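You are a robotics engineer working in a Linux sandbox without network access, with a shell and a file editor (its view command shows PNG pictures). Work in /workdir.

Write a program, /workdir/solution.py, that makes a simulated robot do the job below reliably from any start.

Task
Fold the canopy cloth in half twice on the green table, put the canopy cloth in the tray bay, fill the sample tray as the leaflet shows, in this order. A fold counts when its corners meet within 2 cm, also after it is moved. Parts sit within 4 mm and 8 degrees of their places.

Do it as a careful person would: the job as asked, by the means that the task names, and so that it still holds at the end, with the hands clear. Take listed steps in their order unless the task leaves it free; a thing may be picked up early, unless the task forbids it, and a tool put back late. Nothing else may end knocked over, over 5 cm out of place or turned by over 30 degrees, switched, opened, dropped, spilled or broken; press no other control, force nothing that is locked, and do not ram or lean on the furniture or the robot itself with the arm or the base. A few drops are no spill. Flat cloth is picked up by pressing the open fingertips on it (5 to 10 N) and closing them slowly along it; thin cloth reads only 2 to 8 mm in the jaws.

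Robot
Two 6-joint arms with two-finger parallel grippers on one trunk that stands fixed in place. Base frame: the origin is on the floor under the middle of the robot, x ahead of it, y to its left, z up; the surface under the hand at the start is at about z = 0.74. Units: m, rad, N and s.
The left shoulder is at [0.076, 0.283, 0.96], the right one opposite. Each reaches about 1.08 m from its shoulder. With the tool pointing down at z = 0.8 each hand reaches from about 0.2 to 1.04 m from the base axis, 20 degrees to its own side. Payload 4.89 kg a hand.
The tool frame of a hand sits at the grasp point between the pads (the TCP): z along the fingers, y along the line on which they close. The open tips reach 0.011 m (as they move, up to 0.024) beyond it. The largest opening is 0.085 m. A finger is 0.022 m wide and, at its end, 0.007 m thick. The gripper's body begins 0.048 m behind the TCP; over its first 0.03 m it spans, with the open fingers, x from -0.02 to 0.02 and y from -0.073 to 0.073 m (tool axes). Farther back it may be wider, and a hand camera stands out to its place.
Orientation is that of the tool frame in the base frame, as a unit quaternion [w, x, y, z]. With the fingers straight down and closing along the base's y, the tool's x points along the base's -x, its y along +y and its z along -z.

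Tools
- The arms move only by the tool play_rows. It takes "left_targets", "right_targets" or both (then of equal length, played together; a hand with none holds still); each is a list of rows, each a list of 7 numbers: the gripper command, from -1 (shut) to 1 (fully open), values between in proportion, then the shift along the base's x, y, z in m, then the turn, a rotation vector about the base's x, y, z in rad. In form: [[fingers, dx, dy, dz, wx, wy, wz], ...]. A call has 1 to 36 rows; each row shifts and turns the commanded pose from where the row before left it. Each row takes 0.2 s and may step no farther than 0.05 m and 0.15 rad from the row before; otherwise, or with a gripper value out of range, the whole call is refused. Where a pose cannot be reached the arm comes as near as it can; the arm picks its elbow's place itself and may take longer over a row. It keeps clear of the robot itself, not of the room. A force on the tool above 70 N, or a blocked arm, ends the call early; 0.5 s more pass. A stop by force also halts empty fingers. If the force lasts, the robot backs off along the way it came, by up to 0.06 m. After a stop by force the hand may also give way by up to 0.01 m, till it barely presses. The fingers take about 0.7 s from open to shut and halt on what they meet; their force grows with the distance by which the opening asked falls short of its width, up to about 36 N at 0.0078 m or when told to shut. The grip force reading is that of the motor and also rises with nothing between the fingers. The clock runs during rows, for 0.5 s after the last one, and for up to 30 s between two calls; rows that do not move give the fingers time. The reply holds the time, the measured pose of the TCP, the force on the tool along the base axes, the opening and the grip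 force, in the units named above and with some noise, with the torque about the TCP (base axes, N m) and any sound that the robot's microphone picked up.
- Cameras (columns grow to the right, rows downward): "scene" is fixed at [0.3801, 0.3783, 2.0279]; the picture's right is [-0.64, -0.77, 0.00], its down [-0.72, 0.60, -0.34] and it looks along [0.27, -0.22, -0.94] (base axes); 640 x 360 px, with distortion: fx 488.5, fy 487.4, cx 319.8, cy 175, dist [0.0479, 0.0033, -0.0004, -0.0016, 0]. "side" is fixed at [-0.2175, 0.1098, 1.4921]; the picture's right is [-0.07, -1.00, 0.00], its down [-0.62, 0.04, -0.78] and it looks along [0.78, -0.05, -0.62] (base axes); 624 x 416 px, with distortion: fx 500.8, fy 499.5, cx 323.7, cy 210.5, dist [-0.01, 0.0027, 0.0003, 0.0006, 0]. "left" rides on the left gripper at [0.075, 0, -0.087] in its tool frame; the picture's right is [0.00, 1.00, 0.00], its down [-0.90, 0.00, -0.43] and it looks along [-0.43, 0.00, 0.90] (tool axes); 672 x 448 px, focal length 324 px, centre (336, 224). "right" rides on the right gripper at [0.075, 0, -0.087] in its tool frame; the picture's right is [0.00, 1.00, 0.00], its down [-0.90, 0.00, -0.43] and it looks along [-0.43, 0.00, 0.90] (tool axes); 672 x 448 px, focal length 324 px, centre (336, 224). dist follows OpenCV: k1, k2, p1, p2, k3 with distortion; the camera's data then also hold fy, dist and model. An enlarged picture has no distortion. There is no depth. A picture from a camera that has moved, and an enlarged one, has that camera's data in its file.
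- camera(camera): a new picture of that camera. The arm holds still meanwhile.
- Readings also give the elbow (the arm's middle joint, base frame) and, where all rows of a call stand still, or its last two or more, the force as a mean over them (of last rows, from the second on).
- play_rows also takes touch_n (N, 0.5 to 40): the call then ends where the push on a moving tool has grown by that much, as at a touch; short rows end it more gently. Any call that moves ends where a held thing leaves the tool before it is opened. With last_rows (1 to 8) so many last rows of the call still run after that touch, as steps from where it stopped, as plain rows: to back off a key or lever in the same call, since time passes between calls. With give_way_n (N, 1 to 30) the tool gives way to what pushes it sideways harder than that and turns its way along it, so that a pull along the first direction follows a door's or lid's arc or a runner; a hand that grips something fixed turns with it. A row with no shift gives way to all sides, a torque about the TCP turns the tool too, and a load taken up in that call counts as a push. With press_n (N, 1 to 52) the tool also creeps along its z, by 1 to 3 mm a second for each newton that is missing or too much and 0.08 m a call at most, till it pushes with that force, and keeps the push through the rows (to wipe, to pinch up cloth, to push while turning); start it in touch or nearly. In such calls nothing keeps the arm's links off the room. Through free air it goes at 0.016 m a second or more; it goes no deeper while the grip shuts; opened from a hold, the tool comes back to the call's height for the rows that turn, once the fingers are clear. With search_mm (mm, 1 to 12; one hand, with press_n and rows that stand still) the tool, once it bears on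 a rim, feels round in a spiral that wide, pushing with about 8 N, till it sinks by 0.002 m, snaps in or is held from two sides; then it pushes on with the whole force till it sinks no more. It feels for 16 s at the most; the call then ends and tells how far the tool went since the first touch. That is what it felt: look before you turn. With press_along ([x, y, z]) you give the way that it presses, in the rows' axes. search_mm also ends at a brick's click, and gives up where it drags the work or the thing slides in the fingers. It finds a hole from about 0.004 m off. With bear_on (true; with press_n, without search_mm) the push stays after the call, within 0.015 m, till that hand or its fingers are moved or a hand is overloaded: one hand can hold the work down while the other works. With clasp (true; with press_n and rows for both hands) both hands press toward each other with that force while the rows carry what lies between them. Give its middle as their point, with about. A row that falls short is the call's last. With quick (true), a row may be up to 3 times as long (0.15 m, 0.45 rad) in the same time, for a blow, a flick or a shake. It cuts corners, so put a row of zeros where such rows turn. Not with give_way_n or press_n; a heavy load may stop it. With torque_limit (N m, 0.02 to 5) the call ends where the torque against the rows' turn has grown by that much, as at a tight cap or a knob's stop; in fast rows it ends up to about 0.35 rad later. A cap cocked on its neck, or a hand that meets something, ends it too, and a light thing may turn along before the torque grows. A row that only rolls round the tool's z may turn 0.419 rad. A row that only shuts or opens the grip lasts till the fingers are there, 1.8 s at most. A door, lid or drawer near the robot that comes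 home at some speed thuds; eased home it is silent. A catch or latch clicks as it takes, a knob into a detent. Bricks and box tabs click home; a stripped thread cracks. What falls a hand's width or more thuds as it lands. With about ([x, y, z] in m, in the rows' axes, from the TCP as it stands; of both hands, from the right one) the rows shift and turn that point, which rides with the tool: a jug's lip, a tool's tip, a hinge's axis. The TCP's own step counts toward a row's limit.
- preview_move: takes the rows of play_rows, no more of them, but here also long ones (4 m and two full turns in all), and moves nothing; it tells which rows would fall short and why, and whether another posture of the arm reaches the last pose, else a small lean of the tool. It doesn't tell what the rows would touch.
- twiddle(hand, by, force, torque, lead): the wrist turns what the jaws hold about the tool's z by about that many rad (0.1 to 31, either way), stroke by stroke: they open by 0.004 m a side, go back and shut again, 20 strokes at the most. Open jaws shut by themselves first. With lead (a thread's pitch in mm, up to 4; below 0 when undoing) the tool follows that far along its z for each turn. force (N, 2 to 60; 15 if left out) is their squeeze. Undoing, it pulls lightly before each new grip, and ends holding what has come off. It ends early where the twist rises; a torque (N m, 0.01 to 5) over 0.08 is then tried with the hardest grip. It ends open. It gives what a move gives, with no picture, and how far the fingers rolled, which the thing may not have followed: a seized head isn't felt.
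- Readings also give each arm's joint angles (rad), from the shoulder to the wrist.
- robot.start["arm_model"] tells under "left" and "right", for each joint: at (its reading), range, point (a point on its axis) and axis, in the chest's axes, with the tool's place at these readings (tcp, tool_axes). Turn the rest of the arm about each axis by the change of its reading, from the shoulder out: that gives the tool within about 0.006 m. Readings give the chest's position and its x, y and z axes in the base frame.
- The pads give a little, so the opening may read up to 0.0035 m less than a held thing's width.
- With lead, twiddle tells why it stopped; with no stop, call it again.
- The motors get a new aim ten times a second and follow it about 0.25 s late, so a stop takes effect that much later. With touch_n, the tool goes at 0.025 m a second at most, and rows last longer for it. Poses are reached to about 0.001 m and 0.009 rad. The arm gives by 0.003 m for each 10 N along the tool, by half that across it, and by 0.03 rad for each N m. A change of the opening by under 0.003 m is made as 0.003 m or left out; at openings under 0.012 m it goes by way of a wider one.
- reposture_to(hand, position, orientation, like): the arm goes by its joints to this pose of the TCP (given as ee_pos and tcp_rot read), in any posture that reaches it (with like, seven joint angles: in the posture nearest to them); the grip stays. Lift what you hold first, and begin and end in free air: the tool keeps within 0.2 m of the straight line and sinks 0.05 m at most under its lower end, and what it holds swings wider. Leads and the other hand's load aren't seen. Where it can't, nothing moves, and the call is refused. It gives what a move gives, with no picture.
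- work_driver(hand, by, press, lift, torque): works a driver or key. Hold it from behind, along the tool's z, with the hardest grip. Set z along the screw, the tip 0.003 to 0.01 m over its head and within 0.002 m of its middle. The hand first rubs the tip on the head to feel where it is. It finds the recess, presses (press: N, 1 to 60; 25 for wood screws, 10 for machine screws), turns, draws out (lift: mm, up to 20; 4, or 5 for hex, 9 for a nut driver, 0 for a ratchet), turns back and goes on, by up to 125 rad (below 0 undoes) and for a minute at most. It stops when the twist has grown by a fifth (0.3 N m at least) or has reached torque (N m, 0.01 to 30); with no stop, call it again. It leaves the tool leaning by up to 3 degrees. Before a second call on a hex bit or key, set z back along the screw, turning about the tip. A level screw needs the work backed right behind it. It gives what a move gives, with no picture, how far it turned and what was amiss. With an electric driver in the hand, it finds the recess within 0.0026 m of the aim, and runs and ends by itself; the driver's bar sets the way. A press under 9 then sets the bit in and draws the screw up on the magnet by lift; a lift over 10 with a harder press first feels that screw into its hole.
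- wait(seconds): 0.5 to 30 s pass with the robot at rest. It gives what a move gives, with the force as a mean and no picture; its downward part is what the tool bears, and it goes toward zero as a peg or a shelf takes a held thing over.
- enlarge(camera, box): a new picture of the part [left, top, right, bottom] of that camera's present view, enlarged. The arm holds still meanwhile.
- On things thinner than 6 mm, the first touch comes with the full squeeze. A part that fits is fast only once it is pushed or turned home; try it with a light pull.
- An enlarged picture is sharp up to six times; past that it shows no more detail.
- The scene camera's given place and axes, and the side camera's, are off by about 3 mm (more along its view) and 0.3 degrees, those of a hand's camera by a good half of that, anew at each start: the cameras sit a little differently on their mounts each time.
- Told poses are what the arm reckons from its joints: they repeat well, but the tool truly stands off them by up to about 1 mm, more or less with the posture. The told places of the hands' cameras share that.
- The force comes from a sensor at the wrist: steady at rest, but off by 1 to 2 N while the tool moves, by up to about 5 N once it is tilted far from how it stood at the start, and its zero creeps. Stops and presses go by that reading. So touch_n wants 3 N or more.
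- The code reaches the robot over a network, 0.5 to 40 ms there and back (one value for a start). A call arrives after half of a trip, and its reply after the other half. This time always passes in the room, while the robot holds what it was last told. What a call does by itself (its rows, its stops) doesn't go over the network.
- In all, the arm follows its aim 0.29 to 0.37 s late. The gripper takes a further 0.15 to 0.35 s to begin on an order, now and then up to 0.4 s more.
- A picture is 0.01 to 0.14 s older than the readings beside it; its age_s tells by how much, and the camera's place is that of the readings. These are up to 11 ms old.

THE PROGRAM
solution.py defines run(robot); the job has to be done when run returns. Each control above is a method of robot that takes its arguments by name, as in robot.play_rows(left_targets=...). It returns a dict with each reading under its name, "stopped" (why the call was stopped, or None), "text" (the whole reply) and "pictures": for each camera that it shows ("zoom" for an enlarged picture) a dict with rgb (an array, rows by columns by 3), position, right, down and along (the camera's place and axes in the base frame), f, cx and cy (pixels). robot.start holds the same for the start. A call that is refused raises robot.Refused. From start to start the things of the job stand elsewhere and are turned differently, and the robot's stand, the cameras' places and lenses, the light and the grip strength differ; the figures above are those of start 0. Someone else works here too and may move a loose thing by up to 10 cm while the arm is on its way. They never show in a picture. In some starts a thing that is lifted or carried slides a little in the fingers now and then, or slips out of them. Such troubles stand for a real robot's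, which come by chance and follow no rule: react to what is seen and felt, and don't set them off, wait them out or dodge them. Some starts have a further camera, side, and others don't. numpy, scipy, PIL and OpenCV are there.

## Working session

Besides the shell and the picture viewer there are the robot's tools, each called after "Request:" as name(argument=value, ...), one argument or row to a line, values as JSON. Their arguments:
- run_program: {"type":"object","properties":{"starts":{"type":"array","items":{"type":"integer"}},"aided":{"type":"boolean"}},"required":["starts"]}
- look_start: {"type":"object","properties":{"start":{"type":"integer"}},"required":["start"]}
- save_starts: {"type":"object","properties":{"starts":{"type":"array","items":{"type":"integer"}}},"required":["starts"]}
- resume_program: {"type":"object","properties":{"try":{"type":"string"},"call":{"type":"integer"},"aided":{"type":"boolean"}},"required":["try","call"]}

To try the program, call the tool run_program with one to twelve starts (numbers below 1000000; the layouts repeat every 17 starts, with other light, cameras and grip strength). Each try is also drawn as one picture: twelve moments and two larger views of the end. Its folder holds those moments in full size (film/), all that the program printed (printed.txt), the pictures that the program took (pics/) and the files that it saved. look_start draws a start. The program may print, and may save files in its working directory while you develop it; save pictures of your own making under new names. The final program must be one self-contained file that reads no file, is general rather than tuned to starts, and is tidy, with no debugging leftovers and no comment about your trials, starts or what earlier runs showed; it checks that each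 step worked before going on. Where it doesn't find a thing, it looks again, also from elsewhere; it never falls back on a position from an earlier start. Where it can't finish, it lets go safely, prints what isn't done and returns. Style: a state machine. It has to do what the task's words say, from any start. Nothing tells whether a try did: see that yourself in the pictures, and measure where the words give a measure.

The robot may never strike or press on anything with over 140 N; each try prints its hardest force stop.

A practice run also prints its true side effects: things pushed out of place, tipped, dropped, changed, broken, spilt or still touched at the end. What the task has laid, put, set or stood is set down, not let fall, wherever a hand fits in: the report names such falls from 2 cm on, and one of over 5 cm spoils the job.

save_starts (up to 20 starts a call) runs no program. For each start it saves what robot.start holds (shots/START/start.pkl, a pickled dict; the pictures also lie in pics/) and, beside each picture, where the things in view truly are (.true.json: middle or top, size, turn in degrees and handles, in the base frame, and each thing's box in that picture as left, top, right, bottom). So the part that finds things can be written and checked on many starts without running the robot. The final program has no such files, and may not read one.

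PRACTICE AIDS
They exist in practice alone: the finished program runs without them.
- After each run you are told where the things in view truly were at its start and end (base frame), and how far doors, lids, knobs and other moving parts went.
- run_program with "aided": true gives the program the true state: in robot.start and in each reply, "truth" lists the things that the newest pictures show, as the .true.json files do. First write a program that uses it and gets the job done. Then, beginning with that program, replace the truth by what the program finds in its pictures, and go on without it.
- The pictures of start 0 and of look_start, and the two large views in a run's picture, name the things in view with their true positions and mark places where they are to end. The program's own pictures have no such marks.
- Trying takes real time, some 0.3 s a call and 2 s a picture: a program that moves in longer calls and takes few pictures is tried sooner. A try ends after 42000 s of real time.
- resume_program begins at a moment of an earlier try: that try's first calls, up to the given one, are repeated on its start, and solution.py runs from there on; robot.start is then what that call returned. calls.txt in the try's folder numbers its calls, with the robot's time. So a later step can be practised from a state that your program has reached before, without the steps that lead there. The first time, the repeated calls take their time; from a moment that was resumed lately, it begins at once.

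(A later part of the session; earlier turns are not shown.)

```bash
cd /workdir; cat src/d_cloth.py
```

```text
# ---------------------------------------------------------------- handling the cloth

PINCH = 0.036
DOWN = [0.0, 0.0, -1.0]


class Pinch:
    """A hand's pose on the cloth, which finger stays still (+1, -1 or 0 for neither) and its yaw for laying."""

    def __init__(self, pose, steady=0.0, lay_yaw=None):
        self.pose, self.steady, self.lay_yaw = pose, steady, lay_yaw

    def spot(self):
        return (self.pose.p + finger_length(PINCH) * self.pose.axes[:, 2])[:2]

    def shut(self):
        return self.pose.moved(at(self.steady * PINCH / 2 * left_of(toward(self.pose.yaw)), 0))


class ClothHands:
    """The ways in which the hands take, move and lay the cloth."""

    OPENING = PINCH

    def __init__(self, rig, tray):
        self.rig, self.tray = rig, tray

    def right_edge(self):
        """How far toward the tray the cloth is laid."""
        return min(self.tray.block().points()[:, 0].min() - 0.03, 0.1)

    def level(self, hand, xy, yaw, opening=PINCH, shift=0.0, without=()):
        """The pose with both fingertips down at xy, from which the hand can shift along its jaws, or None."""
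        rig = self.rig
        way = toward(yaw) * np.sign(np.cos(yaw - rig.bearing(hand, at(xy, 0))))
        lean = np.zeros(2)
        for spot in (xy + shift * left_of(toward(yaw)), xy):
            pose = rig.tipped(hand, at(spot, 0.004), yaw, lean, way, opening, most=0.85 - norm(lean))
            if pose is None:
                return None
            lean = pose.lean
        pose = pose.moved(at(unit(lean) * min(norm(lean), 0.3) * 0.012, 0.009 * np.sin(norm(lean)) - 0.004))
        return pose if rig.room(hand, pose, opening, without) > 0.002 else None

    def across(self, hand, xy, way):
        """The handiest yaw at which the jaws close along way."""
        bearing = self.rig.bearing(hand, at(xy, 0))
        return bearing + wrap(heading(way) + np.pi / 2 - bearing, np.pi)

    def hover(self, hand, pose, height):
        """The pose over the given one, leaning more if the reach asks for it."""
        tip = pose.p + finger_length(0.0) * pose.axes[:, 2] + height * UP
        return self.rig.tipped(hand, tip, pose.yaw, pose.lean) or pose.backed(height)

    def touch_down(self, poses):
        """Lowers each hand from just over its pose till it touches."""
        for hand, pose in poses.items():
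            self.rig.go(hand, pose.moved(-0.008 * UP), touch_n=4)

    def work_jaws(self, grips, start, end, force):
        """Shuts or opens the fingers slowly while they press on the cloth."""
        rig = self.rig
        openings = [start, *np.linspace(start, end, 1 + round(abs(end - start) / 0.0065)), end, end]
        rows = {}
        for hand, grip in grips.items():
            steady = grip.steady * left_of(toward(rig.pose(hand).yaw))
            rows[hand] = [rig.row(hand, at(steady * (before - after) / 2, 0), jaws=after)
                          for before, after in zip(openings, openings[1:])]
            rig.jaws[hand] = end
        if not rig.play(rows, press_n=force, press_along=DOWN):
            rig.set_jaws({hand: end for hand in grips})

    def approach(self, grips):
        self.rig.move({hand: [self.hover(hand, grip.pose, 0.14)] for hand, grip in grips.items()},
                      jaws={hand: self.OPENING for hand in grips})

    def come_down(self, poses):
        self.rig.move({hand: [pose.moved(0.04 * UP), pose.moved(0.014 * UP)] for hand, pose in poses.items()})
        self.touch_down(poses)

    def hold_down(self, hand):
        self.rig.play({hand: [self.rig.row(hand)] * 3}, press_n=8, press_along=DOWN, bear_on=True)

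    def gather(self, grips):
        for hand, grip in grips.items():
            self.work_jaws({hand: grip}, self.OPENING, 0.0, 7.5)

    def pinch(self, grips):
        """Pinches the cloth up from over it and lifts it a little; unless all hands hold it, they let go again."""
        rig = self.rig
        self.come_down({hand: grip.pose for hand, grip in grips.items()})
        self.gather(grips)
        rig.move({hand: [rig.pose(hand).moved(0.02 * UP)] for hand in grips}, speed=0.1)
        held = self.holding(grips)
        if len(held) < len(grips):
            self.unpinch(held)
            self.leave(grips)
        return len(held) == len(grips)

    def holds(self, hand):
        return self.rig.width(hand) > 0.0006

    def holding(self, grips):
        return {hand: grip for hand, grip in grips.items() if self.holds(hand)}

    def unpinch(self, grips, stroke=False):
        """Sets the pinched cloth down and opens each pinch out again; with stroke, on to the cloth's edge."""
        rig = self.rig
        for hand in grips:
            self.touch_down({hand: rig.pose(hand).moved(-rig.tip(hand)[2] * UP)})
        for hand, grip in grips.items():
            self.work_jaws({hand: grip}, 0.0, PINCH + 0.01, 4)
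            outward = -grip.steady * left_of(toward(rig.pose(hand).yaw))
            if stroke and len(grips) > 1 and outward[0] * OUTWARD[hand] > 0.9:
                rig.go(hand, rig.pose(hand).moved(at(0.032 * outward, 0)), speed=0.04, press_n=3, press_along=DOWN)
                if hand == "left":
                    self.hold_down(hand)

    def rise(self, hands, height):
        self.rig.insist({hand: [self.hover(hand, self.rig.pose(hand), z) for z in (0.03, height)] for hand in hands})

    def leave(self, hands):
        rig = self.rig
        if any(rig.jaws[hand] < 0.018 for hand in hands):
            rig.set_jaws({hand: max(rig.jaws[hand], PINCH) for hand in hands})
        self.rise(hands, 0.12)

    def slide(self, hand, sheet, opening, track):
        """Presses the open fingertips on the cloth's middle and takes it along a track of (xy, turn), if it can."""
        rig = self.rig
        track = [(sheet.middle, 0.0)] + track
        yaws = rig.bearing(hand, at(track[-1][0], 0)) - track[-1][1] / 2 + np.radians(np.arange(-75, 76, 15))

        def footing(k):
            soles = sheet.middle + np.outer([-1, 1], left_of(toward(yaws[k]))) * (opening / 2 + 0.003)
            return min(sheet.grid.read(sheet.depth, soles).min(), 0.025) - 0.001 * abs(k - 5)

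        for k in sorted(range(len(yaws)), key=footing, reverse=True):
            poses = [self.level(hand, xy, yaws[k] + turn, opening) for xy, turn in track]
            if all(poses):
                break
        else:
            return False
        rig.go(hand, self.hover(hand, poses[0], 0.1), poses[0].moved(0.03 * UP), jaws=opening)
        rig.go(hand, poses[0].moved(-0.008 * UP), touch_n=3)
        lift = (rig.pose(hand).p - poses[0].p)[2]
        rig.go(hand, *[pose.moved(lift * UP) for pose in poses[1:]], speed=0.07, turn=0.6, press_n=3, press_along=DOWN)
        self.rise([hand], 0.1)
        return True


class Smoother(ClothHands):
    """Opens and flattens edges and corners that are curled or turned over."""

    PATS = [(0.065, 0.012), (0.038, 0.012), (0.02, 0.028), (0.008, 0.008)]

    def _pat(self, hand, spots, way, travel, floor=0.0):
        """Presses the shut fingertips on these spots, going that far along way as they come down."""
        rig, yaw, poses = self.rig, self.across(hand, spots[0], way), []
        for xy in spots:
            over = rig.tipped(hand, at(xy - travel * way, floor + 0.022), yaw, most=0.8)
            pose = over and rig.tipped(hand, at(xy, floor), yaw, over.lean, most=0.2)
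            if pose and min(rig.room(hand, p, without=["tray"] * (floor > 0)) for p in (over, pose)) > 0.002:
                poses.append((over, pose))
        for k, (over, pose) in enumerate(poses):
            rig.go(hand, self.hover(hand, rig.pose(hand), 0.022) if k else self.hover(hand, over, 0.05), over, jaws=0.0)
            rig.go(hand, pose.moved(0.002 * UP), pose.moved(-0.004 * UP), touch_n=4)
        if poses:
            self.rise([hand], 0.07)

    def _sweep(self, xy, way, first, last, lean, force):
        """One fingertip holds the cloth down at xy while the jaws open along way; a lean lifts the other off it."""
        rig, hand = self.rig, "left"
        yaw = self.across(hand, xy, way)
        steady = -np.sign(way @ left_of(toward(yaw)))
        pose = self.level(hand, xy + first / 2 * way, yaw, first, steady * (first - last) / 2)
        openings = [opening for opening in np.arange(last, first + 0.009, -0.005).round(3)
                    if pose and rig.room(hand, pose.moved(at((opening - first) / 2 * way, 0)), opening) > 0.003]
        if openings:
            pose = Pose(pose.p, yaw, pose.lean + lean * way)
            rig.go(hand, self.hover(hand, pose, 0.05), pose.moved(0.018 * UP), jaws=first)
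            self.touch_down({hand: pose})
            self.work_jaws({hand: Pinch(pose, steady)}, first, openings[0], force)
            self.rise([hand], 0.05)

    @staticmethod
    def _corner(sheet, k):
        """A place on the outline at the corner that a fingertip covers, the way outward and what is lacking."""
        xy, lack = sheet.lacks(k)[0]
        aside = left_of(unit(lack))
        return xy + 0.014 * (unit(sheet.middle - xy) @ aside) * aside, unit(lack), norm(lack)

    def ease_out(self, sheet, k):
        """A corner that lacks little has mostly a pleat; one that lacks much is turned over."""
        if sheet.flaws()[k] < 0.014:
            self.stretch_out(sheet, k, PINCH)
        else:
            self.brush_out(sheet, k)

    def stretch_out(self, sheet, k, span=0.05):
        """Draws a pleat at the corner out."""
        xy, way, _ = self._corner(sheet, k)
        self._sweep(xy - (0.011 + span) * way, way, span, span + 0.02, 0.0, 10)

    def pat_out(self, sheet, k):
        """Flattens a corner that is curled up."""
        xy, way, lack = self._corner(sheet, k)
        self._pat("left", [xy - 0.015 * way, xy + (lack - 0.006) * way], way, 0.012)

    def brush_out(self, sheet, k):
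        """Opens a corner that is turned over on top, and its edges."""
        hems = [(xy, unit(lack), norm(lack)) for xy, lack in sheet.lacks(k)[1:] if norm(lack) > 0.009]
        for xy, way, lack in [self._corner(sheet, k)] + hems:
            length = max(2 * lack + 0.036, 0.068)
            self._sweep(xy + (lack - length) * way, way, 0.013, min(length, 0.08), 0.04, 7)

    def square_up(self, sheet, skew):
        """Draws the cloth out along the diagonal that is too short by skew."""
        rig = self.rig
        ends = sheet.corners()[[3, 1] if skew > 0 else [0, 2]]
        way = unit(ends[0] - ends[1])
        spots = {hand: xy + 0.06 * OUTWARD[hand] * way for hand, xy in zip(HANDS, ends)}
        poses = {hand: self.level(hand, xy, rig.bearing(hand, at(xy, 0))) for hand, xy in spots.items()}
        if all(poses.values()) and rig.apart(poses, PINCH) > 0.015:
            self.approach({hand: Pinch(pose) for hand, pose in poses.items()})
            self.come_down(poses)
            self.hold_down("right")
            pull = min(abs(skew) + 0.003, 0.022) * way
            rig.go("left", rig.pose("left").moved(at(pull, 0)), speed=0.012, press_n=5, press_along=DOWN)
            self.leave(HANDS)

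    def _pats(self, sheet, k):
        """Spots along the packet's near or far end up to its corner k, and the way out over that end."""
        corners = sheet.corners()
        along, inward = (unit(corners[j] - corners[k]) for j in (1 - k, 3 - k))
        return corners[k] + np.dot(self.PATS, [along, inward]), -inward

    def pat_packet(self, sheet, k):
        """Flattens the end of the packet that was turned over, toward its free corners at k."""
        self._pat("left", *self._pats(sheet, k), 0.008)

    def pat_in_bay(self, hand, sheet, k):
        """Flattens the free corners at k of the packet in the bay."""
        (spots, way), tray, room = self._pats(sheet, k), self.tray, BAY_SIZE / 2 - 0.018
        spots = tray.frame.from_base([at(xy, 0) for xy in spots[2:]])
        self._pat(hand, [tray.place(np.clip(p[:2], BAY - room, BAY + room))[:2] for p in spots], way, 0.008, FLOOR)


class Spreader(ClothHands):
    """Opens the cloth out: both hands take the two likeliest corners, draw it taut and lay it."""

    FAR_EDGE = -0.03
    YAWS = ((90, 270), (180,))
    LIFT = [(-0.12, 0.32), (-0.22, 0.32)]
    TRAIL = [(-0.24, 0.33), (-0.22, 0.25), (-0.08, 0.06), (-0.04, 0.03)]
    # After so many lays that leave the cloth doubled, its layers are parted.
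    PATIENCE = 5

    def __init__(self, rig, tray):
        super().__init__(rig, tray)
        self.forget()

    def forget(self):
        self.known, self.taken = [], []
        self.laid, self.slid, self.stalled = False, None, False
        self.slides = self.misses = self.doubled = 0

    def unfold(self, sheet):
        """Starts anew on a cloth that lies folded along its near side, with its far corners bare."""
        self.forget()
        corners = sheet.corners()
        self.taken, self.known = list(corners[:2]), [(xy, 1.0) for xy in corners[2:]]

    def peel_next(self, corners):
        """Starts anew on a cloth whose own corners lie on each other at these places."""
        self.forget()
        self.known, self.doubled = [(xy, 1.2) for xy in corners], self.PATIENCE

    def advance(self, sheet):
        """One step toward a flat cloth; gives the place where the cloth then lies."""
        self.doubled = self.doubled + self.laid if sheet.area < 0.58 * SIDE ** 2 else 0
        self._recall(sheet)
        if self.doubled >= self.PATIENCE or self.tray.block().beside(sheet.middle) < 0.03:
            return self._fetch(sheet)
        pairs = self._pairs(sheet)
        for merit, a, b in pairs:
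            if merit < pairs[0][0] - (0.15, 0.5, 9.0)[min(self.slides, 2)]:
                break
            grips = self._grips(sheet, a, b)
            if grips:
                self.stalled = sheet.open
                return self._take(grips, dict(zip(HANDS, (a, b))))
        if pairs and self.slides < 2 and self._arrange(sheet, *pairs[0][1:]):
            return self.rig.tip("left")[:2]
        for tip in sorted(sheet.tips(), key=lambda t: -self._worth(t) - 3 * norm(t.xy - sheet.middle)):
            grip = self._grip("left", sheet, tip, 0.0)
            if grip:
                return self._take({"left": grip}, {"left": tip})
        return self._fetch(sheet)

    def _recall(self, sheet):
        """Brings what is known of the corners up to date: what trails behind a lay is nearly always one."""
        if self.slid:
            follow = self.slid[0].carried_to(sheet, self.slid[1])
            self.known = [(follow(xy), value) for xy, value in self.known]
            self.taken = [follow(xy) for xy in self.taken]
        if self.laid:
            free = [tip.xy for tip in sheet.tips() if all(norm(tip.xy - xy) > 0.09 for xy in self.taken)]
            if free:
                tail = max(free, key=lambda xy: min(norm(xy - held) for held in self.taken))
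                depth = self.FAR_EDGE - tail[1]
                self.known += [(xy, 0.85 if xy is tail else 0.3 + 0.45 * ((self.FAR_EDGE - xy[1]) / depth) ** 4)
< truncated lines 315-506 >
            rig.go(hand, pose.moved(0.04 * UP), jaws=opening)
            self.touch_down({hand: pose})
            self.work_jaws({hand: Pinch(pose)}, opening, 0.0, 5)
            if rig.width(hand) > 0.008:
                return False
            rig.go(hand, pose.moved(0.04 * UP), speed=0.1)
            if self.holds(hand):
                return True
        return False


class Folder(ClothHands):
    """Folds the cloth in half by lifting it at its middle line with both hands and laying it down on one side."""

    YAWS = {"left": 0.0, "right": np.pi}
    OPENING = 0.028
    UNEVEN = 0.64
    # Ways of (y, z, lean) on which the far or the near half of the hanging cloth comes to lie underneath.
    FAR_UNDER = [(-0.4, 0.15, -0.2), (-0.395, 0.11, -0.2), (-0.34, 0.095, -0.4), (-0.295, 0.08, -0.55),
                 (-0.25, 0.048, -0.7), (-0.205, 0.008, -0.8), (-0.17, 0.04, -0.8)]
    NEAR_UNDER = [(-0.02, 0.15, 0.2), (-0.03, 0.137, 0.2), (-0.13, 0.117, 0.4), (-0.18, 0.092, 0.55),
                  (-0.225, 0.05, 0.7), (-0.27, 0.008, 0.8), (-0.305, 0.04, 0.8)]

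    def grips(self, sheet, share=0.5):
        """Pinches just inside the left and right edges, at this share of the way from the near edge, or None."""
        a, b, c, d = sheet.corners()
        spots = {"left": a + share * (d - a), "right": b + share * (c - b)}
        line, grips = spots["right"] - spots["left"], {}
        for hand, xy in spots.items():
            # A leaning fingertip bears on its outer edge only, so it goes farther in.
            for inset in (0.016, 0.025):
                pose = self.level(hand, xy - inset * OUTWARD[hand] * unit(line), heading(line) + self.YAWS[hand])
                if pose is None or abs(heading(line)) > 0.4:
                    return None
                if not pose.lean.any():
                    break
            grips[hand] = Pinch(pose)
        return grips

    def in_place(self, sheet):
        """Whether the flat cloth lies within reach, clear of the tray and of the table's front."""
        clear = self.tray.block().beside(sheet.outline).min() > 0.015 and sheet.outline[:, 1].min() > FRONT + 0.012
        return clear and abs(sheet.slant()) < 0.25 and bool(self.grips(sheet))

    def centre(self, sheet):
        goal = np.array([self.right_edge() - 0.005 - SIDE / 2, -0.165])
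        return self.slide("left", sheet, 0.075, [(goal + sheet.middle - sheet.corners().mean(0), -sheet.slant())])

    def corner_height(self, sheet, k):
        """How high the corner stands, from how far out it seems to lie when seen from either side."""
        rig, corners, seen = self.rig, sheet.corners(), []
        out = unit(corners[k] - corners[k - 2])
        yaw = self.across("left", corners[k], out)
        for slope in (-0.55, 0.85):
            sight = unit(SIGHT + [0.0, slope * out @ left_of(toward(yaw)), 0.0])
            rig.make_way("left", rig.facing("left", at(corners[k], 0), 0.29, yaw, sight), JAW_MAX)
            view = rig.view("left")
            patch = Sheet(view, corners[k] - 0.04 * out, 0.09, self.tray, 0.0)
            if not patch.found:
                return np.inf
            tip = (patch.outline @ out).max()
            seen.append((tip, (tip - view.eye[:2] @ out) / view.eye[2]))
        return np.divide(*np.subtract(*seen))

    def gather(self, grips):
        self.work_jaws(grips, self.OPENING, 0.0, 7)

    def fold(self, sheet, way, share=0.5):
        """Lifts the cloth at this share from its near edge and lays it on that way; False if it was not lifted."""
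        rig, grips = self.rig, self.grips(sheet, share)
        if not grips:
            return False
        spots = {hand: grip.spot() for hand, grip in grips.items()}
        right = self.right_edge() - sheet.grid.read(sheet.depth, [spots["right"]])[0]
        xs = {"left": right - norm(spots["right"] - spots["left"]) + 0.003, "right": right}
        paths = {hand: self._lay_poses(hand, x, np.multiply(way, [1, 2 * share, 1])) for hand, x in xs.items()}
        if not all(paths.values()):
            return False
        self.approach(grips)
        for hand, grip in grips.items():
            view = rig.view(hand)
            if not sheet.unmoved(view):
                return False
            if share == 0.5:
                grip.pose = self._centred(grip, sheet, view)
        if not self.pinch(grips):
            return False
        rig.move({hand: [self.hover(hand, rig.pose(hand), share * SIDE + 0.015), path[0]] for hand, path in paths.items()}, speed=0.12)
        rig.move({hand: path[1:-1] for hand, path in paths.items()}, speed=0.09)
        rig.set_jaws({hand: 0.025 for hand in grips})
        rig.insist({hand: [path[-1], self.hover(hand, path[-1], 0.1)] for hand, path in paths.items()}, speed=0.12)
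        return True

    def _lay_poses(self, hand, x, way):
        """The hand's poses on that way, tipping the ridge over as far as reach and room allow, or None."""
        rig, yaw = self.rig, self.YAWS[hand]
        for most in np.arange(0.8, 0.05, -0.05):
            poses = [rig.tipped(hand, [x, y, z], yaw, (0.0, np.clip(lean, -most, most)), most=0.8) for y, z, lean in way]
            if all(pose and rig.room(hand, pose, 0.025) > 0.002 for pose in poses):
                return poses
        return None

    def _centred(self, grip, sheet, view):
        """The pose shifted along its jaws onto the cloth's middle line, which runs just beside a stripe."""
        pose, spot = grip.pose, grip.spot()
        way = left_of(toward(pose.yaw))
        beside = np.sign(sheet.stripe_offset(sheet.corners().mean(0), way, 0.05)) * np.ptp(STRIPE_INSETS) / 2
        shift = Sheet(view, spot, 0.1, self.tray).stripe_offset(spot + beside * way, way)
        return pose.moved(at(np.clip(shift, -0.01, 0.01) * way, 0))


class Scooper(ClothHands):
    """Takes all layers of the folded cloth by an end that stands out over the table's front."""

    GAP = 0.003
    TO_CORNER = 0.02
    FLAT = 1.3
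    YAW = np.pi
    # The turned end comes down steeply, so that its free corners don't droop, and from their side, so that they trail.
    LANDING = [(0.086, 0.109, 0.2, 0.008), (0.053, 0.087, 0.2, 0.013), (0.031, 0.055, 0.25, 0.017),
               (0.0155, 0.028, 0.35, 0.01), (0.007, 0.015, 0.6, 0.003), (0.003, 0.011, 0.9, 0.0)]

    def __init__(self, rig, tray):
        super().__init__(rig, tray)
        self.x, self.front, self.depth, self.swings = 0.0, FRONT, SIDE, 0
        # +1 if the strip's open edge lies on the right for the second fold, -1 if on the left.
        self.side = 1
        # How thick the layers were in the jaws: a corner that is tucked in does not show, but adds to that.
        self.bulk = 0.0

    def choose_place(self, x, depth):
        """Measures the table's front at x, where folded cloth of this depth is to stand out over it."""
        rig = self.rig
        for aside in (0.0, -0.15, 0.15):
            rig.make_way("left", rig.facing("left", [x + aside, -0.255, 0.0], 0.35, np.pi / 2), JAW_MAX)
            front = front_edge(rig.view("left"), x)
            if front:
                break
        self.x, self.front, self.depth, self.swings = x, front or FRONT, depth, 0

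    def _wanted_overhang(self):
        """More for the packet than for the strip, as the ends of four layers differ more."""
        return 0.022 if self.depth > 0.75 * SIDE else 0.026

    def goal(self):
        return np.array([self.x, self.front - self._wanted_overhang() + self.depth / 2])

    def overhang(self, sheet):
        return self.depth - (sheet.corners()[2:, 1].mean() - self.front)

    def in_place(self, sheet):
        errors = [self.overhang(sheet) - self._wanted_overhang() + 0.001, sheet.corners()[:, 0].mean() - self.x, sheet.slant()]
        return (np.abs(errors) < np.multiply([0.007, 0.025, 0.06], max(1.0, self.swings / 4))).all()

    def swing(self, sheet, turn):
        """Slides the folded cloth to where it has room, turns it there till it is square to the table, and on to its place."""
        corners, goal = sheet.corners(), self.goal()
        middle, self.swings = corners.mean(0), self.swings + 1
        if not turn and sheet.outline[:, 1].min() < self.front:
            middle = corners[2:].mean(0) - self.depth / 2 * left_of(toward(sheet.slant()))
        turn -= sheet.slant()
        reach = np.linalg.norm(corners - sheet.middle, axis=1).max()
        pivot = np.array([min(goal[0], self.right_edge() + 0.02 - reach), max(goal[1], FRONT + reach)])
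        track = [(pivot, share * turn) for share in np.linspace(0, 1, 5)] if abs(turn) > 0.4 else []
        return self.slide("left", sheet, 0.075, track + [(goal + turned(sheet.middle - middle, turn), turn)])

    @staticmethod
    def _resting(tip, yaw, lean, opening):
        """The pose with the jaws one over the other and the lower fingertip at tip."""
        pose = Pose(tip, yaw, lean)
        lower = pose.axes[:, 1] * -np.sign(pose.axes[2, 1])
        return pose.moved(-finger_length(opening) * pose.axes[:, 2] - opening / 2 * lower)

    def _work_upper_jaw(self, hand, tip, yaw, lean, openings):
        """Takes the jaws through these openings while the lower fingertip stays at tip."""
        rig = self.rig
        steps = [rig.pose(hand).p] + [self._resting(tip, yaw, lean, opening).p for opening in openings]
        rig.jaws[hand] = openings[-1]
        rig.play({hand: [rig.row(hand, b - a, jaws=opening) for a, b, opening in zip(steps, steps[1:], openings)]
                  + [rig.row(hand)] * 2})

    def _scoop(self, hand, x, sheet):
        """Sweeps the drooping layers up with the lower finger and shuts the jaws; False if they hold nothing."""
        rig, y = self.rig, self.front - self.GAP
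        way = [(0.06, 0.1, 0.8), (0.065, 0.0, 1.15), (0.04, -0.04, self.FLAT), (0.0, -0.04, self.FLAT),
               (0.0, -0.022, self.FLAT), (0.007, -0.003, self.FLAT), (0.0, -0.003, self.FLAT)]
        poses = [self._resting([x, y - back, z], self.YAW, (0.0, lean), JAW_MAX) for back, z, lean in way]
        rig.make_way(hand, poses[0], JAW_MAX)
        if not sheet.unmoved(rig.view(hand), self.front + 0.02):
            return False
        rig.go(hand, *poses[1:3])
        rig.go(hand, poses[3], speed=0.08)
        rig.go(hand, *poses[4:], speed=0.03)
        self._work_upper_jaw(hand, [x, y - 0.001, -0.001], self.YAW, (0.0, self.FLAT), np.linspace(JAW_MAX, 0.0, 9)[1:])
        if rig.width(hand) > 0.001:
            return True
        rig.set_jaws({hand: JAW_MAX})
        rig.go(hand, *poses[1::-1])
        return False

    def _carry(self, hand, poses, speed):
        """Takes the held cloth through these poses; False, with the hand drawn off, if it has lost the cloth."""
        self.rig.go(hand, *poses, speed=speed)
        if self.holds(hand):
            return True
        self.leave([hand])
        return False

    def _let_go(self, hand):
        """Opens the jaws a little and draws the lower finger out from under the cloth."""
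        rig = self.rig
        pose, self.bulk = rig.pose(hand), rig.width(hand)
        self._work_upper_jaw(hand, rig.tip(hand), pose.yaw, pose.lean, [0.008, 0.016])
        out = rig.pose(hand).moved(at(-0.03 * unit(pose.lean), 0.0))
        rig.insist({hand: [self.hover(hand, out, height) for height in (0.022, 0.1)]}, speed=0.1)

    def fold_place(self):
        """The x at which the left hand reaches farthest over the table's front."""
        root = self.rig.frame.from_base(self.rig.arms["left"].root)
        return float(np.clip(root[0] + 0.255, -0.2, self.right_edge() - 0.075))

    def fold(self, sheet):
        """Turns the strip's near half over onto its far half; False if it was not lifted."""
        rig, hand, corners, side = self.rig, "left", sheet.corners(), self.side
        x, held = corners[:2, 0].mean() + 0.009 * side, self.overhang(sheet) - self.GAP
        if not self._scoop(hand, x, sheet):
            return False
        free, half = corners[1 if side > 0 else 0], sheet.sides()[2] / 2
        across, radius = side * (half - abs(free[0] - x) - 0.0035) - half, self.depth / 2 - held
        end = Frame([corners[2, 0], self.front + 0.008 + self.depth / 2, 0.0], 0.0)

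        def over(back, z, lean, aside=0.0):
            tip = end.to_base([across + side * aside, -back, z])
            return self._resting(tip, self.YAW + end.yaw, turned([0.0, lean], end.yaw), 0.0)

        def arc(degrees, slack):
            angle = np.radians(degrees)
            back, z = (radius - slack) * toward(angle) + [self.depth / 2, 0.0]
            return over(back, z, np.clip(np.pi / 2 - angle - 0.3 * (degrees < 60), -most, 0.85))

        most = next((lean for lean in np.arange(0.9, 0.3, -0.05) if rig.reaches(hand, over(held, 0.011, -lean - 0.04))), 0.3)
        if self._carry(hand, [arc(14, 0.0)], 0.08) and self._carry(hand, [arc(k, 0.004) for k in (25, 45, 70, 90)], 0.1):
            end = strip_end(rig.view(hand), end)
            landing = [over(held + back, z, -min(lean, most), aside) for back, z, lean, aside in self.LANDING]
            if self._carry(hand, landing[:3], 0.08) and self._carry(hand, landing[3:], 0.05):
                self._let_go(hand)
        return True

    def carrier(self):
        """The hand that reaches the bay with the least stretch."""
        return min(HANDS, key=lambda hand: self.rig.posture(hand, Pose(self.tray.place(BAY, 0.1), 0.0, (0.0, 0.5))).stretch)

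    def _lay_poses(self, hand, x, near, length):
        """The way on which the hanging packet is laid with its held end at near, as flat as there is room for."""
        rig, turn = self.rig, self.tray.frame.yaw
        for last in np.arange(0.9, 0.45, -0.05):
            way = [(0.115, length + 0.07, 0.5), (0.11, length + 0.005, 0.5), (0.045, 0.068, 0.35 + 0.3 * last),
                   (0.012, 0.038, 0.2 + 0.6 * last), (0.0, 0.018, last)]
            poses = [rig.tipped(hand, self.tray.place([x, near + y], z), self.YAW + turn, turned([0.0, lean], turn))
                     for y, z, lean in way]
            if all(poses) and min(rig.room(hand, pose, 0.018, ["tray"]) for pose in poses) > 0.008:
                return poses
        return None

    def stow(self, sheet):
        """Lays the packet in the bay; False if it was not lifted."""
        rig, hand, aside = self.rig, self.carrier(), -self.side * self.TO_CORNER
        x, y = sheet.corners()[:, 0].mean() + aside, self.front - self.GAP
        held = self.overhang(sheet) - self.GAP
        lift = [rig.tipped(hand, [x, y + on, z], self.YAW, (0.0, lean)) for on, z, lean in ((0.015, 0.05, 1.2), (0.08, 0.19, 0.5))]
        lay = self._lay_poses(hand, BAY[0] + aside, BAY[1] - self.depth / 2 + held + 0.005, self.depth - held)
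        if not lay or not all(lift) or not self._scoop(hand, x, sheet):
            return False
        if self._carry(hand, lift + lay[:1], 0.12) and self._carry(hand, lay[1:], 0.06):
            self._let_go(hand)
        return True
```

```bash
cd /workdir; cat src/c_sheet.py
```

```text
# ---------------------------------------------------------------- seeing the cloth

SIDE = 0.28
STRIPE_INSETS = (0.022, 0.033)
STRIPE_WIDTH = 0.012
STRIPE_PITCH = 0.056


def strip_end(view, frame):
    """The frame moved onto the cloth's far right corner, which lies under the camera, if the picture shows that near it."""
    edges = Edges.joined([Edges.line((0.0, -0.07), (0.0, -0.01), 0.003, 20), Edges.line((-0.01, 0.0), (-0.125, 0.0), 0.003, 30)])
    found, count = align(frame, view, [(edges, 1 - greenness(view.rgb), 0.3)], (0.025, 0.008), 0.003)
    return found if count >= 32 else frame


class Tip:
    """A point of the cloth's outline, its two edges, and how like one of its own corners it looks."""

    def __init__(self, xy, edges, likeness):
        self.xy, self.edges, self.likeness = xy, edges, likeness
        self.inward = unit(edges[0] + edges[1])
        self.angle = float(np.arccos(np.clip(edges[0] @ edges[1], -1, 1)))


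class Sheet:
    """The cloth as one picture shows it, mapped onto the table."""

    def __init__(self, view, centre, reach, tray, height=0.003):
        self.grid = Grid(np.asarray(centre[:2]) - reach, np.asarray(centre[:2]) + reach, 0.001)
        points = self.grid.points(height)
        self.rgb = view.sample(points)
        self.seen = ndimage.binary_erosion(view.shows(points)) & inside(points, TABLE + [0.0, 0.2])
        self.on_green = (points[..., 1] > FRONT + 0.003) & (tray.block().beside(points) > 0.008)
        red, green, blue = log_colours(self.rgb, 1.0).transpose(2, 0, 1)
        self.stripes = green - blue + 1.5 * (green - red)
        self.mask = self._cut_out(blue - green, blue - red)
        self.area = self.mask.sum() * self.grid.step ** 2
        self.found, self.open = self.area > 0.006, self.area > 0.84 * SIDE ** 2
        if self.found:
            rows, columns = np.nonzero(self.mask)
            self.middle = self.grid.place([columns.mean(), rows.mean()])
            self.whole = not (ndimage.binary_dilation(self.mask, iterations=3) & ~self.seen).any()
            self.outline = self._trace()
            self.depth = cv2.distanceTransform(self.mask.astype(np.uint8), cv2.DIST_L2, 5) * self.grid.step

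    def _cut_out(self, blueness, depth):
        if not self.seen.any():
            return self.seen
        table = self.seen & (blueness < np.percentile(blueness[self.seen], 10) + 0.08)
        blueness, depth = blueness - np.median(blueness[table]), depth - np.median(depth[table])
        sure = self.seen & (blueness > 0.55) & (depth > 0.5)
        likely = (sure | self.seen & self.on_green & (blueness > 0.4) & (depth > 0.22)).astype(np.uint8)
        labels, count = ndimage.label(cv2.morphologyEx(likely, cv2.MORPH_OPEN, np.ones((3, 3), np.uint8)))
        votes = np.bincount(labels[sure], minlength=count + 1)
        votes[0] = 0
        if votes.max() < 200:
            return np.zeros_like(sure)
        return ndimage.binary_fill_holes(labels == votes.argmax())

    def _trace(self):
        """The outline, counter-clockwise, a point to each millimetre."""
        contours, _ = cv2.findContours(self.mask.astype(np.uint8), cv2.RETR_EXTERNAL, cv2.CHAIN_APPROX_NONE)
        line = max(contours, key=len)
        line = line[::1 if cv2.contourArea(line, oriented=True) > 0 else -1, 0].astype(float)
        line = ndimage.gaussian_filter1d(line, 1.0, axis=0, mode="wrap")
        along = np.concatenate([[0], np.cumsum(np.linalg.norm(np.diff(line, axis=0), axis=1))])
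        marks = np.arange(0, along[-1], 1.0)
        return self.grid.place(np.stack([np.interp(marks, along, line[:, k]) for k in (0, 1)], -1))

    def covers(self, xy):
        return self.grid.read(self.mask.astype(np.float32), xy)

    def unmoved(self, view, nearest=FRONT):
        """Whether another picture shows hardly any of the table just within the outline, beyond that y."""
        inward = (np.roll(self.outline, -5, 0) - np.roll(self.outline, 5, 0)) @ [[0, 100], [-100, 0]]
        within = np.column_stack([self.outline + 0.01 * inward, np.full(len(inward), 0.004)])[None]
        seen = view.shows(within) & (self.outline[:, 1] > nearest)
        return (seen & (view.sample(within, greenness(view.rgb)) > 0.6)).sum() <= 0.12 * seen.sum()

    def corners(self):
        """Where four straight lines along its sides meet, counter-clockwise from the near left."""
        box = cv2.boxPoints(cv2.minAreaRect(self.outline.astype(np.float32))).astype(float)
        box = np.array(sorted(box, key=lambda corner: heading(corner - box.mean(0))))
        for _ in range(2):
            lines = []
            for a, b in zip(box, np.roll(box, -1, 0)):
                along, off = turned(self.outline - a, -heading(b - a)).T
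                near = (np.abs(along / norm(b - a) - 0.5) < 0.42) & (off < 0.045)
                if near.sum() < 20:
                    return box
                lines.append(cv2.fitLine(self.outline[near].astype(np.float32), cv2.DIST_L1, 0, 1e-4, 1e-3).ravel())
            normals = np.array([left_of(line[:2]) for line in lines])
            offsets = np.array([normal @ line[2:] for normal, line in zip(normals, lines)])
            box = np.array([np.linalg.lstsq(normals[[k - 1, k]], offsets[[k - 1, k]], rcond=None)[0] for k in range(4)])
        return box

    def sides(self):
        """The lengths of its near, right, far and left sides."""
        corners = self.corners()
        return np.linalg.norm(np.roll(corners, -1, 0) - corners, axis=1)

    def slant(self):
        """How far its sides are turned from those of the table."""
        a, b, c, d = self.corners()
        return heading(b + c - a - d + left_of(a + b - c - d))

    def measures(self, width, depth, slack):
        """Whether it is a rectangle of about this size."""
        return np.abs(self.sides() - [width, depth, width, depth]).max() < slack and self.area > 0.85 * width * depth

    def bluntness(self, k):
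        """How far the outline falls short of a sharp corner at k, as it does where the layers' corners don't meet."""
        near = turned(self.outline - self.corners()[k], -self.slant() - k * np.pi / 2)
        near = near[np.argsort(np.linalg.norm(near, axis=1))[:100]]
        return float(np.linalg.norm(near - near.min(0), axis=1).min())

    def _outermost(self, k, angle=np.pi / 4):
        """The point of the outline that lies farthest out at corner k, at this angle between its two sides."""
        return self.outline[(self.outline @ toward(self.slant() + k * np.pi / 2 + angle)).argmin()]

    def _crossing(self, k):
        """The frame at which the top layer's two outermost stripes cross, by corner k."""
        slant, arms = self.slant(), Grid([-0.02, -0.02], [0.021, 0.021], 0.004).points()[..., :2].reshape(-1, 2)
        drawn = 1.0 * (np.abs(arms).min(1) < STRIPE_WIDTH / 2)
        spots = Grid([0.012, 0.012], [0.06, 0.06], 0.0015).points()[..., :2].reshape(-1, 2)
        spots = self.corners()[k] + turned(spots, slant + k * np.pi / 2)
        turns = slant + np.arange(-0.25, 0.26, 0.05)
        stripes = np.where(self.depth > 0.002, self.stripes, self.stripes[self.depth > 0.002].mean())
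        match = np.array([self.grid.read(stripes, spots[:, None] + turned(arms, turn)) @ (drawn - drawn.mean()) for turn in turns])
        turn, spot = np.unravel_index(match.argmax(), match.shape)
        return Frame(at(spots[spot], 0), turns[turn])

    def margins(self, k):
        """How far corner k of the flat cloth lies beyond the outermost stripes, in x and in y."""
        return np.abs(self._crossing(k).from_base(at(self._outermost(k), 0))[:2])

    def corner_gap(self, k, margins):
        """How far apart the layers' corners show at k: those that stand out, and the top one, which has these margins."""
        top = self._crossing(k).to_base(at(-np.sign(toward((k + 0.5) * np.pi / 2)) * margins, 0))[:2]
        corners = [top] + [self._outermost(k, angle) for angle in np.radians([17, 45, 73])]
        return max(norm(a - b) for a, b in itertools.combinations(corners, 2))

    def notch(self, k):
        """How deep the outline is dented beside corner k, as it is where an edge has a pleat."""
        corners = self.corners()
        tip = (self.outline @ (corners[k] - corners[k - 2])).argmax()
        near = self.grid.cell(np.roll(self.outline, 70 - tip, 0)[:140]).astype(np.float32)
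        hull = cv2.convexHull(near)
        return max(cv2.pointPolygonTest(hull, cell.tolist(), True) for cell in near) * self.grid.step

    def _beyond_stripe(self, a, b):
        """How far each point of the outline lies beyond the last stripe along the side from a to b."""
        along, steps = unit(b - a), np.arange(-0.02, 0.11, 0.001)
        marks = np.arange(0.0, norm(b - a), 0.002)
        patch = a + marks[:, None, None] * along + steps[:, None] * left_of(along)
        stripes, within = self.grid.read(self.stripes, patch), self.grid.read(self.depth, patch) > 0.002
        ridges = (stripes[:, 11:-11] - np.maximum(stripes[:, 22:], stripes[:, :-22])) * (within[:, 22:] & within[:, :-22])
        waves = np.maximum(ridges, 0) ** 2 * np.interp(steps[11:-11], [0.04, 0.07], [1.0, 0.3])
        waves = ndimage.gaussian_filter1d(waves @ np.exp(2j * np.pi * (steps[11:-11] - 0.014) / STRIPE_PITCH), 4)
        turns = np.unwrap(np.angle(waves)) / (2 * np.pi)
        line = 0.014 + STRIPE_PITCH * (turns - np.round(np.median(turns)))
        return np.interp((self.outline - a) @ along, marks, line) - (self.outline - a) @ left_of(along)

    def _shortfalls(self):
        """The ways from each point of the outline to where the stripes put the near, right, far and left edges."""
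        corners = self.corners()
        ends = list(zip(corners, np.roll(corners, -1, 0)))
        beyond = [self._beyond_stripe(a, b) for a, b in ends]
        margins = [np.percentile(np.sort(out)[-250:], 75) for out in beyond]

        def doubt(k):
            """How unlikely it is that side k has the narrow margin and the opposite side the wide one."""
            missing = np.subtract(STRIPE_INSETS, [margins[k], margins[k - 2]])
            return np.sqrt(np.abs(missing) * np.where(missing < 0, 3, 1)).sum()

        return np.array([np.outer(np.maximum(STRIPE_INSETS[int(doubt(k) > doubt(k - 2))] - beyond[k], 0), left_of(unit(a - b)))
                         for k, (a, b) in enumerate(ends)])

    def lacks(self, k):
        """(point of the outline, way from it to the flat cloth's outline) at corner k, then along its two edges."""
        corners, ways = self.corners(), self._shortfalls()
        j = np.linalg.norm(ways[k] + ways[k - 1], axis=1).argmin()
        found = [(self.outline[j], ways[k, j] + ways[k - 1, j])]
        for share, (side, end) in itertools.product((0.1, 0.21, 0.32, 0.43), ((k, k - 3), (k - 1, k - 1))):
            j = np.linalg.norm(self.outline - corners[k] - share * (corners[end] - corners[k]), axis=1).argmin()
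            found.append((self.outline[j], ways[side, j]))
        return found

    def flaws(self):
        """How far each corner falls short of that of the cloth laid flat."""
        ways = self._shortfalls()
        return np.linalg.norm(ways + np.roll(ways, 1, 0), axis=-1).min(1)

    def skew(self):
        """By how much the diagonal from the near left corner is longer than the other."""
        a, b, c, d = (self.lacks(k)[0][0] for k in range(4))
        return norm(a - c) - norm(b - d)

    def stripe_offset(self, xy, way, band=0.01):
        """How far from xy, along way, the nearest stripe crosses."""
        steps = np.linspace(-STRIPE_PITCH, STRIPE_PITCH, 113)
        patch = xy + steps[:, None, None] * way + np.linspace(-band, band, 21)[None, :, None] * left_of(way)
        profile = self.grid.read(self.stripes, patch).mean(1) * np.hanning(len(steps))
        return float(np.angle(profile @ np.exp(2j * np.pi * steps / STRIPE_PITCH))) * STRIPE_PITCH / (2 * np.pi)

    def carried_to(self, other, turn):
        """The map of places on this sheet to those on the other, which is it after a slide and about this turn."""
        rows, columns = np.nonzero(self.mask[::6, ::6])
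        spots = self.grid.place(6 * np.column_stack([columns, rows])) - self.middle
        turn = max(turn + np.radians(np.arange(-45, 46, 5)),
                   key=lambda t: other.covers(other.middle + turned(spots, t)).mean() - 0.03 * abs(t - turn))
        return lambda xy: other.middle + turned(xy - self.middle, turn)

    def _angles(self, span):
        back, on = (np.roll(self.outline, k, 0) - self.outline for k in (span, -span))
        return np.arctan2(on[:, 0] * back[:, 1] - on[:, 1] * back[:, 0], (on * back).sum(1)) % (2 * np.pi)

    def tips(self):
        line = self.outline
        angle = np.minimum(self._angles(18), self._angles(45) + 0.1)
        sharpest = (angle == ndimage.minimum_filter1d(angle, 31, mode="wrap")) & (angle < 2.35)
        clear = ndimage.binary_erosion(self.seen, iterations=6).astype(np.float32)
        tips = []
        for k in np.nonzero(sharpest & (self.grid.read(clear, line) > 0.5))[0]:
            edges = [unit(line[(k + sense * 30) % len(line)] - line[(k + sense * 4) % len(line)]) for sense in (1, -1)]
            xy = line[k] - 0.001 * unit(edges[0] + edges[1])
            tips.append(Tip(xy, edges, self._corner_likeness(xy, edges)))
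        return tips

    def _corner_likeness(self, xy, edges):
        """At its own corners, the cloth's first stripes cross at set distances from both edges."""
        steps = np.arange(0.004, 0.047, 0.002)
        patch = xy + steps[:, None, None] * edges[0] + steps[None, :, None] * edges[1]
        inside = self.covers(patch) > 0.5
        if inside.mean() < 0.7:
            return 0.0
        seen = self.grid.read(self.stripes, patch)[inside]
        seen = unit(seen - seen.mean())
        insets = np.arange(0.014, 0.04, 0.0015)
        trust = np.exp(-0.5 * (np.abs(insets[:, None] + 0.001 - STRIPE_INSETS).min(1) / 0.007) ** 2)
        bands = np.clip((STRIPE_WIDTH / 2 - np.abs(steps - insets[:, None])) / 0.005 + 0.5, 0, 1)
        drawn = np.maximum(bands[:, None, :, None], bands[None, :, None, :])[:, :, inside]
        drawn = drawn - drawn.mean(-1, keepdims=True)
        match = drawn @ seen / (np.linalg.norm(drawn, axis=-1) + 1e-9)
        square = np.exp(-0.5 * (np.arcsin(np.clip(edges[0] @ edges[1], -1, 1)) / 0.45) ** 2)
        return float(max((match * trust * trust[:, None]).max(), 0) * square)
```

```bash
cd /workdir; sed -n 310,512p src/d_cloth.py
```

```text
            free = [tip.xy for tip in sheet.tips() if all(norm(tip.xy - xy) > 0.09 for xy in self.taken)]
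            if free:
                tail = max(free, key=lambda xy: min(norm(xy - held) for held in self.taken))
                depth = self.FAR_EDGE - tail[1]
                self.known += [(xy, 0.85 if xy is tail else 0.3 + 0.45 * ((self.FAR_EDGE - xy[1]) / depth) ** 4)
                               for xy in free if xy is tail or xy[1] < self.FAR_EDGE - 0.6 * depth]
        self.slid, self.laid = None, False

    def _worth(self, tip):
        """How likely the tip is one of the cloth's own corners."""
        near = [(norm(xy - tip.xy), value) for xy, value in self.known if norm(xy - tip.xy) < 0.045]
        prior = min(near)[1] if near else np.interp(tip.angle, [0.9, 1.7, 2.3], [0.4, 0.15, 0.0])
        return float(max(prior, np.interp(tip.likeness, [0.4, 0.8], [0, 1]))) + 0.15 * tip.likeness

    def _pairs(self, sheet):
        """(merit, left tip, right tip), the best first."""
        found = []
        tips = sheet.tips()
        for a in tips:
            for b in tips:
                line = b.xy - a.xy
                aside = unit(left_of(line)) @ (a.xy - sheet.middle)
                if norm(line) < 0.15 or aside < -0.015:
                    continue
                diagonal = norm(line) > np.interp(aside, [0.0, 0.03, 0.06], [0.2, 0.265, SIDE + 0.007])
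                merit = self._worth(a) + self._worth(b) + 3 * min(norm(line), 0.26) - 0.06 * abs(heading(line))
                merit -= 0.7 * diagonal
                if self.taken and all(min(norm(tip.xy - xy) for xy in self.taken) < 0.05 for tip in (a, b)):
                    merit -= 0.1 if sheet.open and not self.stalled else 0.9
                found.append((merit, a, b))
        return sorted(found, key=lambda pair: -pair[0])

    def _lay_spot(self, hand, yaw):
        """Where the hand lays its corner down when it stands at this yaw."""
        slant = abs(np.sin(yaw))
        x = self.right_edge() - np.interp(slant, [0.0, 0.7, 1.0], [0.025, 0.04, 0.07])
        y = self.FAR_EDGE - np.interp(slant, [0.0, 0.7, 1.0], [0.032, 0.028, 0.012])
        return np.array([x - 0.19 * (hand == "left"), y])

    def _lay_yaws(self, hand):
        """Jaws along the held edge leave it smoothest; they turn from there only as the reach asks for it."""
        for yaws in self.YAWS:
            good = [yaw for yaw in np.radians(yaws) if self.level(hand, self._lay_spot(hand, yaw), yaw)]
            if good:
                return good
        return []

    def _grip(self, hand, sheet, tip, slant):
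        """The pinch nearest to the tip that has both fingertips on the cloth, or None."""
        spots = Grid(tip.xy - 0.06, tip.xy + 0.06, 0.002).points()[..., :2].reshape(-1, 2)
        turn = slant + wrap(heading(tip.inward) - heading([-OUTWARD[hand], -1.0]) - slant)
        options = []
        for lay_yaw in self._lay_yaws(hand):
            for skew in np.radians([0, -15, 15, -30, 30, -45, 45]):
                yaw = lay_yaw + turn + skew
                soles = turned([(u, side * (PINCH / 2 + v)) for u in (-0.006, 0.006) for v in (0.0015, 0.0055)
                                for side in (-1, 1)], yaw)
                good = spots[sheet.grid.read(sheet.depth, spots[:, None] + soles).min(1) >= 0.0035 + 0.004 * self.misses]
                roll = wrap(lay_yaw - self.rig.bearing(hand, at(self._lay_spot(hand, lay_yaw), 0))) + turn + skew
                if len(good) and abs(roll) < Rig.ROLL:
                    xy = good[np.linalg.norm(good - tip.xy, axis=1).argmin()]
                    cost = norm(xy - tip.xy) + 0.02 * abs(skew) * tip.likeness + 0.002 * abs(roll)
                    options.append((cost, xy, yaw, lay_yaw))
        for _, xy, yaw, lay_yaw in sorted(options, key=lambda option: option[0]):
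            steady = np.sign((xy - tip.xy) @ left_of(toward(yaw)))
            pose = self.level(hand, xy, yaw, shift=steady * PINCH / 2)
            if pose and xy[1] > FRONT + 0.02:
                return Pinch(pose, steady, lay_yaw)
        return None

    def _grips(self, sheet, a, b):
        slant = heading(b.xy - a.xy)
        if abs(slant) > 1.1:
            return None
        grips = {hand: self._grip(hand, sheet, tip, slant) for hand, tip in zip(HANDS, (a, b))}
        return grips if all(grips.values()) and self._gap(grips) > 0.015 else None

    def _gap(self, grips):
        """The least gap between the arms, from these pinches till the cloth hangs before the robot."""
        rig = self.rig
        shut = {hand: grip.shut() for hand, grip in grips.items()}
        ends = self._paths(grips, self._slack_span(shut), self.LIFT)
        ways = {hand: [rig.unwound(hand, pose) for pose in (self.hover(hand, shut[hand], 0.14), ends[hand][0])] for hand in grips}
        return min(rig.apart({hand: grip.pose for hand, grip in grips.items()}, PINCH), rig.apart(shut),
                   *(rig.apart({hand: a.blend(b, s) for hand, (a, b) in ways.items()}) for s in np.linspace(0, 1, 6)))

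    @staticmethod
    def _slack_span(poses):
        tips = [pose.p + finger_length(0.0) * pose.axes[:, 2] for pose in poses.values()]
        return max(norm(tips[0] - tips[-1]) - 0.01, 0.145)

    def _arrange(self, sheet, a, b):
        """Slides the cloth so that these tips lie where the hands can take them."""
        outline, edge = sheet.outline[::5] - sheet.middle, self.right_edge()

        def excess(turn):
            return turned(outline, turn)[:, 0].max() - turned(b.xy - sheet.middle, turn)[0]

        square = -heading(b.xy - a.xy)
        turn = min(square - np.radians([0, 15, 30]), key=lambda t: excess(t) + 0.03 * abs(t - square))
        ends = turned([a.xy - sheet.middle, b.xy - sheet.middle], turn)
        goal = np.array([edge - min(max(excess(turn) - 0.02, 0), 0.02) - ends[1, 0],
                         min(self.FAR_EDGE - ends[:, 1].max(), -0.1)])
        track = []
        for share in np.linspace(0, 1, 9)[1:]:
            xy = sheet.middle + min(2 * share, 1) * (goal - sheet.middle)
            if share < 1:
                xy -= np.maximum(xy + turned(outline, share * turn).max(0) - [edge + 0.02, 0.07], 0)
            track.append((xy, share * (turn + np.clip(0.3 * turn, -0.4, 0.4) * sheet.area / SIDE ** 2)))
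        if not self.slide("left", sheet, 0.075, track):
            return False
        self.slid, self.slides = (sheet, turn), self.slides + 1
        return True

    def _paths(self, grips, span, way):
        """The poses of the hands, span apart, along a way of (y from where they lay the cloth, z)."""
        rig = self.rig
        spots = {hand: self._lay_spot(hand, grip.lay_yaw) for hand, grip in grips.items()}
        if len(grips) > 1:
            spots["left"][0] = spots["right"][0] - span
        paths = {}
        for hand, grip in grips.items():
            end = self.level(hand, spots[hand] + [0.0, way[-1][0]], grip.lay_yaw, shift=-grip.steady * 0.056)
            leans = [end.lean if end and z < 0.038 else (0.0, 0.0) for _, z in way]
            paths[hand] = [rig.tipped(hand, at(spots[hand] + [0.0, y], z), grip.lay_yaw, lean) or rig.pose(hand)
                           for (y, z), lean in zip(way, leans)]
        return paths

    def _carry(self, grips, span, way, **options):
        """Takes the hands along such a way; gives those that still hold the cloth."""
        self.rig.insist(self._paths(grips, span, way), **options)
        return self.holding(grips)

    def _take(self, grips, tips):
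        """Lifts the cloth by these tips, draws it taut and lays it out behind them."""
        rig = self.rig
        values = {hand: min(self._worth(tip), 1.0) for hand, tip in tips.items()}
        self.approach(grips)
        if not self.pinch(grips):
            self.misses = (self.misses + 1) % 3
            self.taken = self.taken if self.misses else [tip.xy for tip in tips.values()]
            return np.mean([tip.xy for tip in tips.values()], 0) - [0.0, 0.08]
        span = self._slack_span({hand: rig.pose(hand) for hand in grips})
        self.rise(grips, 0.14)
        both = len(self._carry(grips, span, self.LIFT)) > 1
        if both:
            rig.go("left", *[self._paths(grips, wide, self.LIFT)["left"][-1] for wide in np.linspace(span, 0.38, 5)[1:]], touch_n=4)
            span = rig.tip("right")[0] - rig.tip("left")[0] - 0.003
        short = both * float(np.interp(span, [0.26, 0.32], [0.0, 0.06]))
        by_edge = both and min(values.values()) > 0.5 and span < 0.275
        if by_edge:
            way = [(-0.34, 0.31), (-0.335, 0.13), (-0.28, 0.06), (-0.15, 0.04)]
        else:
            way = [(-0.26, 0.29 - short), (-0.21, 0.22 - short), (-0.06 - short, 0.06)]
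        held = self._carry(grips, span, way + [(0.008 - short, 0.036), (-short, 0.018)], speed=0.14)
        spots = {hand: rig.tip(hand)[:2] + [0.03 * OUTWARD[hand], 0.02] for hand in held}
        self.unpinch(held, stroke=by_edge)
        self.leave(grips)
        self.slides, self.misses, self.laid = 0, 0, bool(held)
        self.known = [(xy, 0.9 * values[hand]) for hand, xy in spots.items()]
        self.taken = list(spots.values()) or [tip.xy for tip in tips.values()]
        return np.array([self.right_edge() - 0.15, -0.16])

    def _fetch(self, sheet):
        """Takes the top layer by a corner, or else anywhere, and lays it out on the free table; gives that place or None."""
        rig, x = self.rig, self.right_edge() - 0.11
        spots = [(tip.xy + 0.028 * tip.inward, tip.inward, min(self._worth(tip), 1.0))
                 for tip in sorted(sheet.tips(), key=self._worth, reverse=True)]
        spots += [(sheet.middle + 0.04 * toward(angle), toward(angle), 0.0) for angle in range(6)]
        spots = [spot for spot in spots if sheet.covers([spot[0]])[0] and abs(self.tray.block().beside(spot[0])) > 0.028]
        for (xy, inward, worth), hand, turn in itertools.product(spots[self.misses:], HANDS, (0.0, np.pi)):
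            yaw = self.across(hand, xy, inward) + turn
            pose = self.level(hand, xy, yaw, without=["tray"])
            way = [rig.tipped(hand, [x, y, z], yaw - np.pi / 2 - heading(inward), most=0.8) for y, z in self.TRAIL]
            if pose and all(way) and xy[1] > FRONT + 0.02:
                break
        else:
            return None
        grips = {hand: Pinch(pose)}
        if not self._peel(hand, pose):
            self.leave(grips)
            self.misses += 1
            return sheet.middle
        self.rise(grips, 0.3)
        rig.insist({hand: way}, speed=0.14)
        held, end = self.holding(grips), rig.tip(hand)[:2] + [0.0, 0.025]
        self.unpinch(held)
        self.leave(grips)
        self.forget()
        self.laid, self.known, self.taken = bool(held), [(end, 0.9 * worth)], [end]
        return np.array([x, -0.15])

    def _peel(self, hand, pose):
        """Pinches ever wider till the jaws hold cloth, since the narrowest pinch takes the top layer alone."""
        rig = self.rig
        rig.make_way(hand, self.hover(hand, pose, 0.15))
        for opening in (0.024, 0.027, 0.031, PINCH):
            rig.go(hand, pose.moved(0.04 * UP), jaws=opening)
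            self.touch_down({hand: pose})
            self.work_jaws({hand: Pinch(pose)}, opening, 0.0, 5)
            if rig.width(hand) > 0.008:
                return False
            rig.go(hand, pose.moved(0.04 * UP), speed=0.1)
```

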